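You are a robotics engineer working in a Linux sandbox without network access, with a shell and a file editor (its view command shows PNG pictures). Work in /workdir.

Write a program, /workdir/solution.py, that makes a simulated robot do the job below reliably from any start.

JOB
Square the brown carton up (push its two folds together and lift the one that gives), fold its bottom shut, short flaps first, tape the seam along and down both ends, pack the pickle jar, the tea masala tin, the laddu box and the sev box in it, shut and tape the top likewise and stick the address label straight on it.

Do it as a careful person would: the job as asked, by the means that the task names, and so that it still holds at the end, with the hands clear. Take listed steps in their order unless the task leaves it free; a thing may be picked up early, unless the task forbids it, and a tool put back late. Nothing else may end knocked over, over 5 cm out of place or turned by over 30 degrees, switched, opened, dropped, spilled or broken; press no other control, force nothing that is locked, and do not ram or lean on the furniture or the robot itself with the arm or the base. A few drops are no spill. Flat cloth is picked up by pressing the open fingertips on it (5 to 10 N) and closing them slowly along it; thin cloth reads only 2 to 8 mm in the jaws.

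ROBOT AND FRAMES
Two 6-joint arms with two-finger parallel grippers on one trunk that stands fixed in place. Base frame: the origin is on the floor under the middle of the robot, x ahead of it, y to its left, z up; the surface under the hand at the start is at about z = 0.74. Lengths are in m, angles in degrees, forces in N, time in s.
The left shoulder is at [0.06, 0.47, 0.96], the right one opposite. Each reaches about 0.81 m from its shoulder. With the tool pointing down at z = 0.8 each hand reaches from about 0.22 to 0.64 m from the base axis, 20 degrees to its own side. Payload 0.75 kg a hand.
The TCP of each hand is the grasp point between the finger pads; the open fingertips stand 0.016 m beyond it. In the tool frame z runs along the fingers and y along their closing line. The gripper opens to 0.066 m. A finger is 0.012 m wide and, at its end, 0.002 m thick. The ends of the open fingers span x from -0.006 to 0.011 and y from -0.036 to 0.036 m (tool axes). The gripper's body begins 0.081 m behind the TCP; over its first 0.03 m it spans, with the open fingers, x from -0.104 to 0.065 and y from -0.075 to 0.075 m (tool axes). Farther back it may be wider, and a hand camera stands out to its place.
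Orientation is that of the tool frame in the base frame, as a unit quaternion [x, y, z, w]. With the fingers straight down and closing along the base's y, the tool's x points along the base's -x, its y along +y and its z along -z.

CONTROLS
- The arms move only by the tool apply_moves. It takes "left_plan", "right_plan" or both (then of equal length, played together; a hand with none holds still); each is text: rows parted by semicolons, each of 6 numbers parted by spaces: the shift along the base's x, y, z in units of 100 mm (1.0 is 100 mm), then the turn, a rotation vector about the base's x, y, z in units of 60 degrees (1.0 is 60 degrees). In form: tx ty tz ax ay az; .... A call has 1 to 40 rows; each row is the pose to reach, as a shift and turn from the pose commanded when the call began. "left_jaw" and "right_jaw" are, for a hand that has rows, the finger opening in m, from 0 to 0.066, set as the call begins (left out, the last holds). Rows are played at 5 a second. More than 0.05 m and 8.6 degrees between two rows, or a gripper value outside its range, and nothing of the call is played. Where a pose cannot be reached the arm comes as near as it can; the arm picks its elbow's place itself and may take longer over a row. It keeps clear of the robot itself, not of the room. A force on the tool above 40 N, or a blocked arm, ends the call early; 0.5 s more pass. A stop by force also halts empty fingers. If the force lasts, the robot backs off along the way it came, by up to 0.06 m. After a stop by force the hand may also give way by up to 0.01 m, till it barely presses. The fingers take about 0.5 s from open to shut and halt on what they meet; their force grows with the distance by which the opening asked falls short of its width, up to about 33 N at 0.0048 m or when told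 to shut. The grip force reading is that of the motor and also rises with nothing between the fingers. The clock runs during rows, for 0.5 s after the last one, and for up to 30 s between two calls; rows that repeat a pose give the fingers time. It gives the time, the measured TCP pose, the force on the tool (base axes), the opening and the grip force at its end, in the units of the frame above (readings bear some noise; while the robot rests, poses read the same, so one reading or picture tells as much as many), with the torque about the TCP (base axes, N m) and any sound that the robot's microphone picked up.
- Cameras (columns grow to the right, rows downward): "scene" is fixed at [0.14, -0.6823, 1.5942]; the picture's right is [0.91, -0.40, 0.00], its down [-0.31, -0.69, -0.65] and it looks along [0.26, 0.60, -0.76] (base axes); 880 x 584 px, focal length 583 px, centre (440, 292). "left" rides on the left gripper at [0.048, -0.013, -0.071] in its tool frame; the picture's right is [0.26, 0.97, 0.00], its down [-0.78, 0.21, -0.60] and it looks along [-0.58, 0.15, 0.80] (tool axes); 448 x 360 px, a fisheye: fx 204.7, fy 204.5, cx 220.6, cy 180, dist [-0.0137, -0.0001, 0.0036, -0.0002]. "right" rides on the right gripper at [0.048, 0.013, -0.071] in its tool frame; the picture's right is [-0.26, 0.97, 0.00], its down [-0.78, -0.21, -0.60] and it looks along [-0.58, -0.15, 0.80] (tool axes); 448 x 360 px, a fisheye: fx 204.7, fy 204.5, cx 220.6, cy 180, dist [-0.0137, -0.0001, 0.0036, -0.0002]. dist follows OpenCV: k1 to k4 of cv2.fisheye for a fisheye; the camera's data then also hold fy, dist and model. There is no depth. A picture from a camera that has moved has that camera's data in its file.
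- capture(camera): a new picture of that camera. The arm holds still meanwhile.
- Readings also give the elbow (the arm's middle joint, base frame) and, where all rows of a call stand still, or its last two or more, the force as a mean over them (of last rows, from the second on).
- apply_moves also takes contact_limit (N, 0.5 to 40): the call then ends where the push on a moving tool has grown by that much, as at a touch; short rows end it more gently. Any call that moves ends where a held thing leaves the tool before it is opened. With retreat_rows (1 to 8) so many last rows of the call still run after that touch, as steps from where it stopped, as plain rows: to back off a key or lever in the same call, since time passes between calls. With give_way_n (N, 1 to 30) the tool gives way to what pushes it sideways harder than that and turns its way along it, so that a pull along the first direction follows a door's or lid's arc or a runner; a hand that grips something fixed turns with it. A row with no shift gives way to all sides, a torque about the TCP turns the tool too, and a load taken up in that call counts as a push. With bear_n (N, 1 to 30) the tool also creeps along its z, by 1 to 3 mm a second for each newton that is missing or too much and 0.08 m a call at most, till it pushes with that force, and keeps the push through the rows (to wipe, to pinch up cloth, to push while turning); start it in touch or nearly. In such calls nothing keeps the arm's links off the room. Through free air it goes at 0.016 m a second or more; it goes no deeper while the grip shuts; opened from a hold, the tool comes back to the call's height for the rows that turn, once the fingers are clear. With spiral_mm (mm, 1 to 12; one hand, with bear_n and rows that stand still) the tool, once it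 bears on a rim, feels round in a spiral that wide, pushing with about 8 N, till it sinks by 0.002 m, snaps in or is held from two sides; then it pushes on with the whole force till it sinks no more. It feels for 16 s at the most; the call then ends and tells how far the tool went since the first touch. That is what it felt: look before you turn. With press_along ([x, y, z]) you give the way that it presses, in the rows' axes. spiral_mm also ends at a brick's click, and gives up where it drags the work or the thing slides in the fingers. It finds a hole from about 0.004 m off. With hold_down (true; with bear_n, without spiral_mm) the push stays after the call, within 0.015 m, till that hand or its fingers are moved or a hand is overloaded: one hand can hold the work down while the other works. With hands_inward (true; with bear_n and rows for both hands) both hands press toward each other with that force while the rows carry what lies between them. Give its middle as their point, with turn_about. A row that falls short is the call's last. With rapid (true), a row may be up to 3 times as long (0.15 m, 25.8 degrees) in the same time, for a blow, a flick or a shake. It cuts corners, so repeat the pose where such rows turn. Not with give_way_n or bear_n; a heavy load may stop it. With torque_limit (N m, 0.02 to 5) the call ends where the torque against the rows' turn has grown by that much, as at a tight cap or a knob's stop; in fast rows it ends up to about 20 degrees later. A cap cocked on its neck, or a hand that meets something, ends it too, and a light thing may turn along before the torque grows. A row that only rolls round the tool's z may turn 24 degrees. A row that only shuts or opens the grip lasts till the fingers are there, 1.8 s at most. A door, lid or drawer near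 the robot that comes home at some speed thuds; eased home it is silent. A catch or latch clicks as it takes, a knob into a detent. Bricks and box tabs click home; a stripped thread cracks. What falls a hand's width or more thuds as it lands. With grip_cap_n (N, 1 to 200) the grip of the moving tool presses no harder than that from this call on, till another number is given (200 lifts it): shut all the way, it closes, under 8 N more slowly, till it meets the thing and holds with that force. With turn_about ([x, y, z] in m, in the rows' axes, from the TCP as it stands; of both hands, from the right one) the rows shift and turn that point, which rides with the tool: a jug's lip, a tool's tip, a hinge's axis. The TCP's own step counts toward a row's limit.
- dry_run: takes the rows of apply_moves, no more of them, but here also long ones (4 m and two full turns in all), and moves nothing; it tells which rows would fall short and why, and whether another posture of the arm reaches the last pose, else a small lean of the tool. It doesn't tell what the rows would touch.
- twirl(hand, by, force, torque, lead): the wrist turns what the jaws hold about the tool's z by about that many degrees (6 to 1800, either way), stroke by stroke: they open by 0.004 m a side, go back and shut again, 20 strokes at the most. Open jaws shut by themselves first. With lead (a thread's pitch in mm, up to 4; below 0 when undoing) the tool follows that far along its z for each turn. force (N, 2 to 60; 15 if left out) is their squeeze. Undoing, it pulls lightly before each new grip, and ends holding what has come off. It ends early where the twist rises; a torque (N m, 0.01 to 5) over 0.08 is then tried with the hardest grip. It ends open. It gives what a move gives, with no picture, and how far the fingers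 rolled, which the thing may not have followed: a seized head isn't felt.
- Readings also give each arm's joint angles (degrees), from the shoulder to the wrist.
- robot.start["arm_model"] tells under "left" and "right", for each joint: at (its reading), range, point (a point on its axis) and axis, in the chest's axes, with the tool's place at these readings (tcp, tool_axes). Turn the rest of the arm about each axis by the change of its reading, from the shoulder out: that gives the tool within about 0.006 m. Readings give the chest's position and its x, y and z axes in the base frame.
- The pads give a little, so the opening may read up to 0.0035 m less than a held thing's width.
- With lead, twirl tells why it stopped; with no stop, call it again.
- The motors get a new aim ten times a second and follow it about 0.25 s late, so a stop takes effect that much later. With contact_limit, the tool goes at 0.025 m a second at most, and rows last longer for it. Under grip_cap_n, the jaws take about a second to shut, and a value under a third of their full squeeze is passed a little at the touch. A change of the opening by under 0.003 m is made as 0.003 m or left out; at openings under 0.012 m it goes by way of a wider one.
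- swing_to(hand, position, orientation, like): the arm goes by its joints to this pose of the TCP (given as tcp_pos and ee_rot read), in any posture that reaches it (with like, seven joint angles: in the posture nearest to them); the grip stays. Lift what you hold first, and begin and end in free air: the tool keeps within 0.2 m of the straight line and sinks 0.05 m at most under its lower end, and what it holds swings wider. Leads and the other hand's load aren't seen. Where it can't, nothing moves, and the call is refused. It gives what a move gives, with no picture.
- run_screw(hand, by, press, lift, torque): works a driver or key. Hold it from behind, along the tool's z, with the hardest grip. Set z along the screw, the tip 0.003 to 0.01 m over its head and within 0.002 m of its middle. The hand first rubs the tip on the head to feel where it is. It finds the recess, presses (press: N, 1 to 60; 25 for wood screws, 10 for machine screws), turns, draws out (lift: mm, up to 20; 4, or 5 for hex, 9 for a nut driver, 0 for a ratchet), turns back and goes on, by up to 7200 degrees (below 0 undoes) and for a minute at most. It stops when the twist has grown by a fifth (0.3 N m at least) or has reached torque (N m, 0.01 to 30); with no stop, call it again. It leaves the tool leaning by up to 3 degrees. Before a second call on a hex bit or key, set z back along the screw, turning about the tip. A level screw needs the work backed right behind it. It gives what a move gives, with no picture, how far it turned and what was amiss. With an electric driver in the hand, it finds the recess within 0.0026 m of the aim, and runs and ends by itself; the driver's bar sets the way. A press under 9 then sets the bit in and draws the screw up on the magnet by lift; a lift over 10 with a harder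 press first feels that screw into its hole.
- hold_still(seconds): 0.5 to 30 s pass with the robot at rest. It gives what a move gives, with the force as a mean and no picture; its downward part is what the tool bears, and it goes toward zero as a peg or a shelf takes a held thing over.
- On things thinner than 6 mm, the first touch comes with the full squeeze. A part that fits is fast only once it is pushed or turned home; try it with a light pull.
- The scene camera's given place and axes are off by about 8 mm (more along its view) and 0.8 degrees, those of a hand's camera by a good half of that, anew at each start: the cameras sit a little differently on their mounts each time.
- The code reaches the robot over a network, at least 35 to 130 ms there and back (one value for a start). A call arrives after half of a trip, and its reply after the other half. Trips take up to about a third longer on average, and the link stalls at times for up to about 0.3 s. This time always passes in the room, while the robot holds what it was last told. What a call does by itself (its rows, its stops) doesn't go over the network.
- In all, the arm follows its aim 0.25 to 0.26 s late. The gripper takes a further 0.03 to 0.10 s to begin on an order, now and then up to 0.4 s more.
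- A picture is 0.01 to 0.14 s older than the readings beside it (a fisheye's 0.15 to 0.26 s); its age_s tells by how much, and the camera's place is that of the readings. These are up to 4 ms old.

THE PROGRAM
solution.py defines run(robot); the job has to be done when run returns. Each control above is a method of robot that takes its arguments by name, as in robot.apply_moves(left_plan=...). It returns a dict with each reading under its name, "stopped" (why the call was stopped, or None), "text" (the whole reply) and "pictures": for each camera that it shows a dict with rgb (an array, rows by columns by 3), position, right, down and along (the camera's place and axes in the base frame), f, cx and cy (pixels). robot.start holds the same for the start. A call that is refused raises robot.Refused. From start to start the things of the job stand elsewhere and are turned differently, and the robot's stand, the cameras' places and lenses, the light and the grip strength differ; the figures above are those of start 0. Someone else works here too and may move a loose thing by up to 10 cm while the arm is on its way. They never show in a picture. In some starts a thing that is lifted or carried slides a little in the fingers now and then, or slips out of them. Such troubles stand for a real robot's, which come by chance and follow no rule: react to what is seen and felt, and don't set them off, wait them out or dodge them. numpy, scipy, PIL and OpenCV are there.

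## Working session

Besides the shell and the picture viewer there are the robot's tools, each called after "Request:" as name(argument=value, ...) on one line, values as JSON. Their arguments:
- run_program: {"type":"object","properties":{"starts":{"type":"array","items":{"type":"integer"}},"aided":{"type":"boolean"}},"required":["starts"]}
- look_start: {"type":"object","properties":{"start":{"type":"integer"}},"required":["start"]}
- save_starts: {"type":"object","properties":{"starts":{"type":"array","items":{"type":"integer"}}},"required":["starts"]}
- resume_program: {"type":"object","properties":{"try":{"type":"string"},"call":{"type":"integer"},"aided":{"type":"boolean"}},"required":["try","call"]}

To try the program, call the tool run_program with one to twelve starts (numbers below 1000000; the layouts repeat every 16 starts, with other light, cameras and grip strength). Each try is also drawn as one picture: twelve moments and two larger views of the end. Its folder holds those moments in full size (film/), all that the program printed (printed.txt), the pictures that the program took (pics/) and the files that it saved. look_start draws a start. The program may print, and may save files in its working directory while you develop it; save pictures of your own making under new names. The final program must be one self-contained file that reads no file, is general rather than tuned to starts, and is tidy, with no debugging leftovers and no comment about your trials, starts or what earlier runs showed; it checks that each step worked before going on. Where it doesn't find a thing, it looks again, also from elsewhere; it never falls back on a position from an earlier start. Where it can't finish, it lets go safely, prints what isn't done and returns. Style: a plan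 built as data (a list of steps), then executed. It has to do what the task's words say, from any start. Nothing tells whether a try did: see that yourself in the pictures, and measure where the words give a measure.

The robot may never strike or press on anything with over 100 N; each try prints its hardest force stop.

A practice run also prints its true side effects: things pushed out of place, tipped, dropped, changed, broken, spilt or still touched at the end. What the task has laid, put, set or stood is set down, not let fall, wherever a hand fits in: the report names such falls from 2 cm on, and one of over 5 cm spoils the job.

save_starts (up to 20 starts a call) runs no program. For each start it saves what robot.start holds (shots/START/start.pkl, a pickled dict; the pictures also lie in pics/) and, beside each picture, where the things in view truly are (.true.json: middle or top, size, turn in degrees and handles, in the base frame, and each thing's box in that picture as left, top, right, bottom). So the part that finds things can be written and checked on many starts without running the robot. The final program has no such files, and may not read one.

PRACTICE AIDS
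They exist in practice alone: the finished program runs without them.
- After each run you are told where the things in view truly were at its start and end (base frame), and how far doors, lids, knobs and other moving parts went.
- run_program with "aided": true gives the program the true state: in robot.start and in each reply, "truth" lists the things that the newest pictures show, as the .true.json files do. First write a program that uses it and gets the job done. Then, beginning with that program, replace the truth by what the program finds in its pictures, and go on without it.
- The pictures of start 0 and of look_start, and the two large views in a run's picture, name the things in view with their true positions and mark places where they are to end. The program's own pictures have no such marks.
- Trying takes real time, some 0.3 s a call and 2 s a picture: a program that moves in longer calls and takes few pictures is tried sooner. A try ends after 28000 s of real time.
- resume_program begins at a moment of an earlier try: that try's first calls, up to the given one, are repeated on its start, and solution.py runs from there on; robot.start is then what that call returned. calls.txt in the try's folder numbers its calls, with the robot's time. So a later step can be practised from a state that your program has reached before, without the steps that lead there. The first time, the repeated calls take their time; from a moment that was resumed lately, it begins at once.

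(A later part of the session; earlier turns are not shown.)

```bash
cd /workdir && cat src/l_tape.py
```

```text
# ---------------------------------------------------------------- taping

# The gun's frame lies on its roller's axis, x toward its nose. In the hand its nose sinks till its tail finds a rest.
GUN_GRIP = tool(vec(-0.19, 0.034, -0.004), turn(Y, -48) @ -Z, -Y)
SUNK_GRIP = GUN_GRIP.turned(Y, -5).shifted(-0.003 * Z)
GUN_MIDDLE = vec(-0.14, 0.05, 0)
GUN_BALLS = np.array([(0, 0, z, 0.014) for z in (-0.014, 0.014)] + [(-0.037, 0.005, z, 0.022) for z in (-0.008, 0.008)]
                     + [(-0.11 + 0.028 * c, 0.06 + 0.028 * s, 0, 0.031) for c, s in map(cos_sin, range(0, 360, 60))]
                     + [(x, 0.005, -0.015, 0.018) for x in (-0.07, -0.1, -0.13, -0.16)]
                     + [(x, 0.034, 0, 0.017) for x in (-0.18, -0.215, -0.25, -0.284)])

# Where the roller is sent, along the seam and above the hinges, and the gun's lean. What lies inside the carton gives the push.
TO_FIRST_END = ((0.14, -0.042, -12),)
UP_FIRST_END = ((0.12, -0.042, -12), (0.078, -0.042, -12), (0.078, -0.049, -12), (0.078, 0.0, -12), (0.122, -0.008, -10))
ONTO_SEAM = ((0.125, 0.024, -3), (0.092, 0.024, 3), (0.09, -0.008, 4), (0.04, -0.008, 6))
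ALONG_SEAM = ((0.0, -0.008, 8), (-0.05, -0.009, 10), (-0.1, -0.009, 12))
ROUND_LAST_EDGE = ((-0.1, 0.026, 20), (-0.12, 0.026, 45), (-0.138, 0.018, 60), (-0.135, -0.011, 65), (-0.106, -0.011, 65),
                   (-0.096, 0.005, 65), (-0.135, -0.002, 65))
DOWN_LAST_END = ((-0.135, -0.02, 65), (-0.096, -0.02, 65), (-0.096, -0.042, 65))
CUT = ((-0.098, -0.045, 52), (-0.098, -0.048, 42), (-0.1, -0.05, 34), (-0.15, -0.05, 42))


def gun_way(carton, stops, grip):
    poses = []
    for x, z, lean in stops:
        nose = turn(Y, -lean) @ -Z
        poses.append(carton.top @ Pose((x, 0, z), np.column_stack([nose, np.cross(-Y, nose), -Y])) @ grip)
    return poses


def pressing(carton, x, y, heights, *form):
    """A hand's way down onto a point of the carton's top."""
    return [tips_at(carton.top @ vec(x, y, z), attitude(*form)) for z in heights]


def bring_to_tape(job):
    """Carries the carton to where the gun can be led over its whole seam and down both ends."""
    start = job.carton
    stops = TO_FIRST_END + ONTO_SEAM[::3] + ALONG_SEAM[2:] + ROUND_LAST_EDGE[1:3] + DOWN_LAST_END[::2] + CUT[2:]

    def worth(carton):
        room = min(job.carton_room(carton), AMPLE)
        if room > 0:
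            job.note_carton(carton)
            job.note_let_go("right")
            room = min(room, job.room("right", [Leg([job.places[GUN] @ GUN_GRIP], 0.05, ignore=(GUN, "table"))]))
            job.load["right"] = np.c_[SUNK_GRIP.inv() @ GUN_BALLS[:, :3], GUN_BALLS[:, 3]]
            room = min(room, job.room("right", [Leg(gun_way(carton, stops, SUNK_GRIP), 0.022, ignore=PANELS + (GUN,))]))
        return min(room, 0.015) - 0.05 * np.hypot(carton.x - 0.375, carton.y + 0.06)
    end = max((start.but(x=x, y=y, yaw=yaw, left=0.0, right=0.0) for x, y, yaw in product(
        np.arange(0.33, 0.43, 0.015), np.arange(-0.11, 0.04, 0.02), range(-50, -19, 6))), key=worth)
    LOG('  station', np.round(end[:3], 3), round(worth(end), 4))
    job.note_let_go("right")
    job.note_carton(start)
    carry(job, end)


def take_gun(job):
    place = job.find(GUN)
    grip = place @ GUN_GRIP
    job.travel(right=grip.shifted(0.07 * Z), jaws={"right": 0.05}, rest=2)
    place = job.confirm(GUN)
    grip = place @ GUN_GRIP
    job.move(right=grip.shifted(0.03 * Z), rest=1)
    job.move(right=grip, speed=0.05, rest=1)
    job.move(jaws={"right": 0.0}, rest=5, free=False)
    if not 0.017 < job.width("right") < 0.027:
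        raise Failure("the gun's handle was missed")
    job.homes.setdefault(GUN, place)
    job.note_held("right", GUN, SUNK_GRIP, GUN_BALLS)
    job.move(right=grip.shifted(0.07 * Z), speed=0.06, rest=2)


def gun_in_hand(job):
    """The tool's pose in the frame of the gun that it holds, as its camera shows it."""
    expected = job.pose("right") @ job.held["right"][1].inv()
    pose, quality = find_held(job.view("right"), GUN, expected, GUN_GRIP.p, vec(0.008, 0.002, 0.006, 0.02, 0.06, 0.01))
    if job.width("right") < 0.015:
        raise Failure("the gun has slipped out of the hand")
    if quality > 0.4:
        job.note_held("right", GUN, pose.inv() @ job.pose("right"), GUN_BALLS)
    LOG('  grip', (GUN_GRIP.to(job.held["right"][1]) * np.repeat([1000, 57.3], 3)).round(1), round(quality, 2), job.width("right"))
    return job.held["right"][1]


def put_gun_back(job):
    """Lays the gun where it was found, and takes it up again if it comes to lie elsewhere."""
    home = job.homes[GUN]
    for _ in range(3):
        if not job.holds(GUN):
            take_gun(job)
        job.travel(right=(home @ GUN_GRIP).shifted(0.06 * Z), speed=0.15, spin=30, rest=2)
        grip = home @ Pose((gun_in_hand(job).p[0], *GUN_GRIP.p[1:]), GUN_GRIP.R)
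        job.move(right=grip.shifted(0.03 * Z), speed=0.05, rest=1)
        with suppress(Slipped):
            job.move(right=grip, speed=0.025, rest=1, free=False)
        job.move(jaws={"right": 0.055}, rest=3)
        job.note_let_go("right")
        job.move(right=grip.shifted(0.08 * Z), rest=2)
        place, quality = find_thing([job.view("right")], GUN, home)
        job.note_thing(GUN, place if quality > 0.4 else job.find(GUN))
        place = job.places[GUN]
        if np.linalg.norm(place @ GUN_MIDDLE - home @ GUN_MIDDLE) < 0.02 and place.gap(home)[1] < 10:
            return job.homes.pop(GUN)
    raise Failure("the gun won't lie where it did")


def tape_seam(job):
    """Lays one strip up one end, along the seam and down the other end, while the left hand holds the carton."""
    carton = job.carton
    shut = carton.shut()

    def lead(stops, free=False):
        job.move(right=gun_way(carton, stops, job.held["right"][1]), speed=0.05, spin=20, rest=1, free=free)

    def sweep(stops):
        return job.sweep("right", Leg(gun_way(carton, stops, job.held["right"][1]), 0.022))
    take_gun(job)
    job.travel(right=gun_way(carton, TO_FIRST_END, gun_in_hand(job))[0], speed=0.15, spin=30, rest=2)
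    gun_in_hand(job)

    def hold(hand, x, *form):
        return [Leg(pressing(carton, x, 0, (0.075, 0.03, 0.0), *form), 0.066, PANELS, FLAPS)]
    forms = attitudes(-carton.top.R[:, 0], (20, 30, 40, 50), [0], (0, 180))
    x, *form = job.choose("left", [(x, *form) for x in (-0.01, -0.03) for form in forms], hold,
                          beside=sweep(UP_FIRST_END[-2:] + ONTO_SEAM))
    holding = pressing(carton, x, 0, (0.075, 0.03, -0.012), *form)
    job.travel(left=holding[0], jaws={"left": 0.066}, rest=1)
    job.move(left=holding[1:], speed=0.05, rest=1, free=False)
    job.note_carton(shut)
    lead(TO_FIRST_END, free=True)
    lead(UP_FIRST_END)
    lead(ONTO_SEAM)

    def anchor(hand, x, *form):
        down = pressing(carton, x, 0.052, [0.006], *form)[0]
        return [Leg([down.ahead(-0.05), down], 0.04, PANELS)]
    forms = product(carton.yaw + np.arange(60, 121, 15), (25, 35, 45, 55), [0], (0, 180))
    x, *form = job.choose("left", [(x, *form) for form in forms for x in (-0.04, 0.0, 0.04)], anchor,
                          beside=sweep(ONTO_SEAM[-1:] + ALONG_SEAM + ROUND_LAST_EDGE[1::2] + CUT[2:3]))
    anchoring = anchor("left", x, *form)[0].poses
    job.move(left=holding[1], speed=0.06)
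    job.travel(left=anchoring[0], jaws={"left": 0.04}, speed=0.15)
    job.move(left=[anchoring[1].shifted(0.006 * Z), anchoring[1].shifted(-0.016 * Z)], speed=0.05, rest=1, free=False)
    for stops in (ALONG_SEAM, ROUND_LAST_EDGE, DOWN_LAST_END, CUT):
        lead(stops)
    job.move(left=anchoring[::-1], speed=0.06)
    job.park("left")
    job.back_off("right")
    put_gun_back(job)
    job.look(shut)
    bare = bare_spots(job)
    if len(bare) > min(job.attempt, 2) or any(abs(spot) < 0.15 for spot in bare):
        job.note_carton(carton.but(x=job.carton.x, y=job.carton.y, yaw=job.carton.yaw))
        raise Failure("the tape has gaps")


def tape_contrast(view, carton, spot):
    """How clearly a picture shows tape at a distance from the seam's middle; NaN if it doesn't show the spot."""
    down = max(abs(spot) - LENGTH / 2 - BOARD, 0)
    middle = carton.top @ vec(spot - np.sign(spot) * down, 0, BOARD / 2 - down)
    along, across, up = carton.top.R.T
    along, normal = (up, np.sign(spot) * along) if down else (along, up)
    offsets = np.array([(-0.038, -0.032), (-0.016, -0.01), (0.01, 0.016), (0.032, 0.038)])
    pixels = view.project(middle + offsets[..., None, None] * across + np.outer((-0.003, 0, 0.003), along))
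    if unit(view.pose.p - middle) @ normal < 0.3 or not view.shows(pixels).all():
        return np.nan
    red, _, blue = (sample(view.rgb[..., i].astype(float), pixels).mean((1, 2)) for i in range(3))
    if blue[[0, 3]].max() > 215:
        return np.nan
    changes = [min(values[1] - values[0], values[2] - values[3]) for values in (np.log(red / (blue + 1)), np.log(blue + 1))]
    return max(changes)


def bare_spots(job):
    """The places along the seam and down the ends where pictures show card and none shows tape."""
    carton = job.carton
    views = job.views + [job.peek(hand, carton.top @ vec(end * 0.109, 0, -0.02), carton.yaw + swing, 38, 0.2)
                         for hand, end, swing in (("left", -1, -15), ("right", 1, 140))]
    half = np.r_[np.arange(0.009, 0.1, 0.018), 0.121, 0.139, 0.158]
    contrasts = {spot: np.fmax.reduce([tape_contrast(view, carton, spot) for view in views]) for spot in np.r_[-half[::-1], half]}
    LOG('  tape', np.round(list(contrasts.values()), 2))
    return [spot for spot, contrast in contrasts.items() if contrast < 0.06]
```

```bash
cd /workdir; ls; wc -l src/*.py
```

```text
dev
old
pics
runs
shots
solution.py
src
start0
tmp
   246 src/a_base.py
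   111 src/b_arm.py
   283 src/c_rig.py
   149 src/d_sight.py
   134 src/e_flat.py
   104 src/f_carton.py
    71 src/g_things.py
   182 src/h_job.py
   266 src/i_square.py
   132 src/j_carry.py
   120 src/k_flaps.py
   185 src/l_tape.py
   200 src/m_pack.py
    82 src/z_plan.py
  2265 total
```

```bash
cd /workdir; cat src/a_base.py src/b_arm.py
```

```text
"""Squares up a flat carton, tapes its bottom, packs it, tapes its top and labels it."""
from collections import namedtuple
from contextlib import suppress
from functools import cached_property
from itertools import product

import cv2
import numpy as np
from scipy import ndimage
from scipy.optimize import least_squares
from scipy.spatial.transform import Rotation

TABLE = 0.74
X, Y, Z = np.eye(3)
HANDS = ("left", "right")


class Failure(Exception):
    """Something did not work."""


class Slipped(Failure):
    """A held thing has left the hand."""


# ---------------------------------------------------------------- geometry

def vec(*values):
    return np.array(values, float)


def unit(v):
    return np.asarray(v, float) / np.linalg.norm(v)


def cos_sin(degrees):
    return np.cos(np.radians(degrees)), np.sin(np.radians(degrees))


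def ramp(value, low, high):
    return np.clip((value - low) / (high - low), 0, 1)


def rotation(vector):
    return cv2.Rodrigues(np.array(vector, float))[0]


def turn(axis, degrees):
    return rotation(unit(axis) * np.radians(degrees))


def rotvec(matrix):
    return Rotation.from_matrix(matrix).as_rotvec()


def wrap(degrees, period=360.0):
    return (degrees + period / 2) % period - period / 2


def heading(v):
    return np.degrees(np.arctan2(v[1], v[0]))


class Pose:
    """A rigid frame: origin p and axes R (columns)."""

    def __init__(self, p=(0, 0, 0), R=None):
        self.p = np.array(p, float)
        self.R = np.eye(3) if R is None else np.array(R, float)

    def __matmul__(self, other):
        if isinstance(other, Pose):
            return Pose(self.p + self.R @ other.p, self.R @ other.R)
        return np.asarray(other, float) @ self.R.T + self.p

    def inv(self):
        return Pose(-self.R.T @ self.p, self.R.T)

    def shifted(self, by):
        return Pose(self.p + by, self.R)

    def ahead(self, distance):
        return Pose(self.p + distance * self.R[:, 2], self.R)

    def turned(self, axis, degrees, about=None):
        about = self.p if about is None else about
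        R = turn(axis, degrees)
        return Pose(about + R @ (self.p - about), R @ self.R)

    def nudged(self, six):
        return Pose(self.p + six[:3], rotation(six[3:6]) @ self.R)

    def to(self, other):
        return np.r_[other.p - self.p, rotvec(other.R @ self.R.T)]

    def gap(self, other):
        six = self.to(other)
        return np.linalg.norm(six[:3]), np.degrees(np.linalg.norm(six[3:]))


def flat_pose(x, y, yaw, z=TABLE):
    return Pose((x, y, z), turn(Z, yaw))


def tool(point, along, closing):
    """The tool frame at a point, its fingers along one direction and closing along another."""
    z = unit(along)
    y = unit(closing - np.dot(closing, z) * z)
    return Pose(point, np.column_stack([np.cross(y, z), y, z]))


class Solid:
    """A block, its edges along z rounded or not, and the colour by which it is known in pictures."""

    SQUARE = np.array([(1, 1), (-1, 1), (-1, -1), (1, -1)])
    CIRCLE = 1.008 * np.column_stack(cos_sin(np.arange(9, 360, 18)))

    def __init__(self, pose, half, rounding=0.0, colour=None):
        self.pose, self.half, self.rounding, self.colour = pose, np.array(half, float), rounding, colour

    def placed(self, pose):
        return Solid(pose @ self.pose, self.half, self.rounding, self.colour)

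    def ring(self):
        """The corners of its cross-section."""
        corners = (self.half[:2] - self.rounding) * self.SQUARE
        return np.repeat(corners, 5, 0) + self.rounding * self.CIRCLE if self.rounding else corners

    def corners(self):
        ring = self.ring()
        return self.pose @ np.column_stack([np.tile(ring, (2, 1)), np.repeat([-self.half[2], self.half[2]], len(ring))])

    def distance(self, points):
        out = np.abs((points - self.pose.p) @ self.pose.R) - self.half
        if self.rounding:
            out[..., :2] = np.linalg.norm(np.maximum(out[..., :2] + self.rounding, 0), axis=-1, keepdims=True) * (1, 0) - self.rounding
        return np.linalg.norm(np.maximum(out, 0), axis=-1) + np.minimum(out.max(-1), 0)

    def range(self, eye, rays):
        """How far each ray from the eye runs till it meets the solid."""
        half = self.half - self.rounding * vec(0.15, 0.15, 0)
        start, along = self.pose.inv() @ eye, rays @ self.pose.R + 1e-12
        crossings = np.stack([-half - start, half - start])[:, None] / along
        enter, leave = crossings.min(0).max(-1), crossings.max(0).min(-1)
        return np.where((enter < leave) & (enter > 0), enter, np.inf)

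    def outline(self, eye, pitch):
        """Marks, in the solid's own frame, along the edges that bound it as it is seen from the eye."""
        ring, height, eye = self.ring(), self.half[2], self.pose.inv() @ eye
        sides = np.roll(ring, -1, 0) - ring
        facing = ((eye[:2] - ring) * sides[:, ::-1]) @ (1, -1) > 0
        edges = [(vec(*corner, end * height), vec(*side, 0)) for end in (-1, 1)
                 for corner, side, seen in zip(ring, sides, facing) if seen != (end * eye[2] > height)]
        edges += [(vec(*corner, -height), 2 * height * Z) for corner in ring[facing != np.roll(facing, 1)]]
        marks = []
        for start, run in edges:
            length = np.linalg.norm(run)
            count = int(length / pitch + 1) if length > 0.005 else 0
            marks += [(point, run / length, -point) for point in start + np.outer(np.arange(count) + 0.5, run) / max(count, 1)]
        return np.array(marks).reshape(-1, 3, 3)


def block(middle, size, colour=None):
    return Solid(Pose(middle), np.array(size) / 2, colour=colour)


def drum(middle, radius, height, colour=None):
    return Solid(Pose(middle), (radius, radius, height / 2), radius, colour)


# ---------------------------------------------------------------- cameras

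class View:
    """A picture with its lens and the pose of its camera."""

    def __init__(self, picture):
        self.rgb = np.asarray(picture["rgb"])
        axes = np.column_stack([picture["right"], picture["down"], picture["along"]])
        self.pose = Pose(picture["position"], Rotation.from_matrix(axes).as_matrix())
        self.focal = vec(picture["f"], picture.get("fy", picture["f"]))
        self.centre = vec(picture["cx"], picture["cy"]) - 0.5
        self.dist = np.asarray(picture["dist"]) if picture.get("model") == "fisheye" else None
        rim = cv2.morphologyEx((self.rgb.max(2) < 14).astype(np.uint8), cv2.MORPH_OPEN, np.ones((9, 9), np.uint8))
        self.hidden = cv2.dilate(np.pad(rim[1:-1, 1:-1], 1, constant_values=1), np.ones((7, 7), np.uint8))
        self.evidences = {}

    @cached_property
    def colours(self):
        return colour_maps(self.rgb)

    @cached_property
    def murk(self):
        """Where the picture is too dark to tell card from anything else."""
        level = cv2.dilate(cv2.blur(self.rgb.max(2), (3, 3)), np.ones((7, 7), np.uint8))
        return (level < 0.4 * np.percentile(level[self.hidden == 0], 60)).astype(np.float32)

    def evidence(self, colour):
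        """At half size: above 0 where the picture has that colour, below it where not, and about 0 where it is hidden."""
        if colour not in self.evidences:
            likeness = self.colours[colour]
            if colour in ("pink", "blue", "white"):
                likeness = np.maximum(likeness, filled(likeness > 0.4))
            unknown = (self.hidden > 0) | (self.rgb.min(2) > 250) & (colour != "white")
            full = np.where(unknown, -0.1, np.clip(2.5 * likeness - 0.7, -0.7, 1)).astype(np.float32)
            self.evidences[colour] = cv2.resize(full, None, fx=0.5, fy=0.5, interpolation=cv2.INTER_AREA)
        return self.evidences[colour]

    def shows(self, pixels):
        return sample(self.hidden, pixels) == 0

    def hide(self, balls):
        """Marks the part of the picture that balls (x, y, z and radius) cover as hidden."""
        for *middle, radius in balls:
            ray = middle - self.pose.p
            distance = np.linalg.norm(ray)
            if distance > 1.2 * radius and ray @ self.pose.R[:, 2] > 0:
                across = tool(middle, ray, np.cross(ray, vec(0.36, 0.48, 0.8)))
                rim = across @ np.column_stack([Solid.CIRCLE * radius / np.sqrt(1 - (radius / distance) ** 2), np.zeros(20)])
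                cv2.fillPoly(self.hidden, [np.clip(self.project(rim), -3e3, 3e3).round().astype(np.int32)], 1)

    def _bend(self, angle):
        return angle * (1 + sum(k * angle ** (2 * i + 2) for i, k in enumerate(self.dist)))

    def project(self, points, pose=None):
        q = (pose or self.pose).inv() @ points
        if self.dist is None:
            return q[..., :2] / np.maximum(q[..., 2:], 1e-3) * self.focal + self.centre
        r = np.maximum(np.linalg.norm(q[..., :2], axis=-1, keepdims=True), 1e-9)
        angle = np.minimum(np.arctan2(r, q[..., 2:]), 1.7)
        return q[..., :2] / r * self._bend(angle) * self.focal + self.centre

    def rays(self, pixels):
        m = (np.asarray(pixels, float) - self.centre) / self.focal
        if self.dist is None:
            d = np.concatenate([m, np.ones_like(m[..., :1])], -1)
        else:
            r = np.maximum(np.linalg.norm(m, axis=-1, keepdims=True), 1e-9)
            angle = r.copy()
            for _ in range(5):
                angle += r - self._bend(angle)
            d = np.concatenate([m / r * np.sin(angle), np.cos(angle)], -1)
        return (d / np.linalg.norm(d, axis=-1, keepdims=True)) @ self.pose.R.T

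    def on_level(self, pixels, z):
        d = self.rays(pixels)
        return self.pose.p + d * (z - self.pose.p[2]) / np.minimum(d[..., 2:], -1e-3)


# ---------------------------------------------------------------- arms

UPPER_ARM, FOREARM, HAND_LENGTH = vec(0.05955, 0, 0.3), 0.3, 0.1997
JOINT_RANGE = np.array([[-175, 175], [-104, 70], [2, 178], [-175, 175], [-105, 126], [-175, 175]], float)
TOOL_AXES = np.column_stack([-Z, Y, X])
SIDE = {"left": 1.0, "right": -1.0}
HAND_CORNERS = np.array([(x, y, z) for x in (-0.104, 0.065) for y in (-0.075, 0.075) for z in (-0.081, -0.16)]
                        + [(0, -0.036, 0.016), (0, 0.036, 0.016)])


def other(hand):
    return HANDS[1 - HANDS.index(hand)]


def shoulder(hand):
    return vec(0.06, 0.47 * SIDE[hand], 0.96)


def chain(hand, q):
    """The points and axes of the six joints, and the tool's pose, at joint angles q."""
    s = -SIDE[hand]
    R = turn(Z, s * q[0])
    axes = [s * Z, R[:, 1], R[:, 1]]
    R = R @ turn(Y, q[1])
    elbow = shoulder(hand) + R @ UPPER_ARM
    R = R @ turn(Y, q[2] - 90)
    wrist = elbow + FOREARM * R[:, 0]
    axes.append(s * R[:, 0])
    R = R @ turn(X, s * q[3])
    axes.append(R[:, 1])
    R = R @ turn(Y, q[4]) @ turn(X, s * q[5])
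    axes.append(s * R[:, 0])
    points = np.array([shoulder(hand)] * 2 + [elbow] + [wrist] * 3)
    return points, np.array(axes), Pose(wrist + HAND_LENGTH * R[:, 0], R @ TOOL_AXES)


def joints_for(hand, pose):
    """Joint angles for a tool pose, with the wrist bent forward, and the reach to spare."""
    s = -SIDE[hand]
    d = pose.p - HAND_LENGTH * pose.R[:, 2] - shoulder(hand)
    upper = np.linalg.norm(UPPER_ARM)
    spare = upper + FOREARM - np.linalg.norm(d)
    span = min(np.linalg.norm(d), upper + FOREARM - 1e-6)
    lean = np.degrees(np.arctan2(UPPER_ARM[0], UPPER_ARM[2]))
    rise = np.degrees(np.arctan2(d[2], np.hypot(d[0], d[1])))
    at_shoulder = np.degrees(np.arccos((upper ** 2 + span ** 2 - FOREARM ** 2) / (2 * upper * span)))
    at_elbow = np.degrees(np.arccos((upper ** 2 + FOREARM ** 2 - span ** 2) / (2 * upper * FOREARM)))
    arm = [s * heading(d), 90 - rise - at_shoulder - lean, 180 - at_elbow + lean]
    W = (turn(Z, heading(d)) @ turn(Y, arm[1] + arm[2] - 90)).T @ pose.R @ TOOL_AXES.T
    roll, twist = np.degrees(np.arctan2(W[1, 0], -W[2, 0])), np.degrees(np.arctan2(W[0, 1], W[0, 2]))
    bend = np.degrees(np.arccos(np.clip(W[0, 0], -1, 1)))
    return vec(*arm, s * roll, bend, s * twist), spare


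def jacobian(hand, q, point=None):
    """How a point of the tool shifts and turns per degree of each joint."""
    points, axes, pose = chain(hand, q)
    return np.radians(np.c_[np.cross(axes, (pose.p if point is None else point) - points), axes].T)


class ArmErrors:
    """What lies between an arm's readings and the truth: the joints' zeros and the camera's seat."""

    SPREAD = np.r_[1.5, 0.4, 0.6, 3.0, 3.0, 4.0, [0.004] * 3, [0.008] * 3]

    def __init__(self, hand, values=None):
        self.hand = hand
        self.values = np.zeros(12) if values is None else values

    def true_pose(self, read, q):
        return chain(self.hand, q + self.values[:6])[2] @ chain(self.hand, q)[2].inv() @ read

    def read_pose(self, pose, q):
        return chain(self.hand, q - self.values[:6])[2] @ chain(self.hand, q)[2].inv() @ pose

    def true_camera(self, read, q):
        nominal = chain(self.hand, q)[2]
        return chain(self.hand, q + self.values[:6])[2] @ (nominal.inv() @ read).nudged(self.values[6:])


# ---------------------------------------------------------------- room to move

FINGER_BALLS = [(0.002, 0.001, 0.012, 0.005)] + [
    (side * x, y, z, radius) for side in (-1, 1) for x, y, z, radius in
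    ((0.005, 0.004, 0.0, 0.006), (0.01, 0.007, -0.017, 0.009), (0.016, 0.011, -0.04, 0.012), (0.014, 0.012, -0.063, 0.014))]
BODY_BALLS = ([(x, y, -0.098, 0.018) for x in (-0.012, 0.012) for y in (-0.058, -0.03, 0, 0.03, 0.058)]
              + [(0, y, -0.087, 0.011) for y in (-0.069, 0.069)]
              + [(0, 0, -0.125, 0.035), (0, 0, -0.16, 0.037), (0, 0, -0.2, 0.044)] + [(-0.045, 0, -0.125, 0.02)]
              + [(-0.081, y, z, 0.023) for y in (-0.008, 0.008) for z in (-0.104, -0.135)])
FINGERS = 2 * len(FINGER_BALLS)


def hand_balls(hand, width):
    """Balls (x, y, z and radius, in the tool's frame) that cover a hand; those of the fingers come first."""
    fingers = [(x, side * (y + width / 2), z, radius) for side in (-1, 1) for x, y, z, radius in FINGER_BALLS]
    return np.array(fingers + BODY_BALLS + [(0.05, -0.013 * SIDE[hand], z, 0.017) for z in (-0.083, -0.1)])


def arm_balls(hand, q, on_tool):
    points, _, pose = chain(hand, q)
    links = [(*(points[0] + t * (points[2] - points[0])), 0.045) for t in (0.6, 0.8, 1.0)]
    links += [(*(points[2] + t * (points[3] - points[2])), 0.036) for t in np.arange(1, 7) / 7]
    return np.r_[np.c_[pose @ on_tool[:, :3], on_tool[:, 3]], links]


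def apart(a, b):
    """The least gap between two sets of balls, or between each pair of two series of sets."""
    gaps = np.linalg.norm(a[..., :, None, :3] - b[..., None, :, :3], axis=-1) - a[..., :, None, 3] - b[..., None, :, 3]
    return gaps.min((-1, -2))
```

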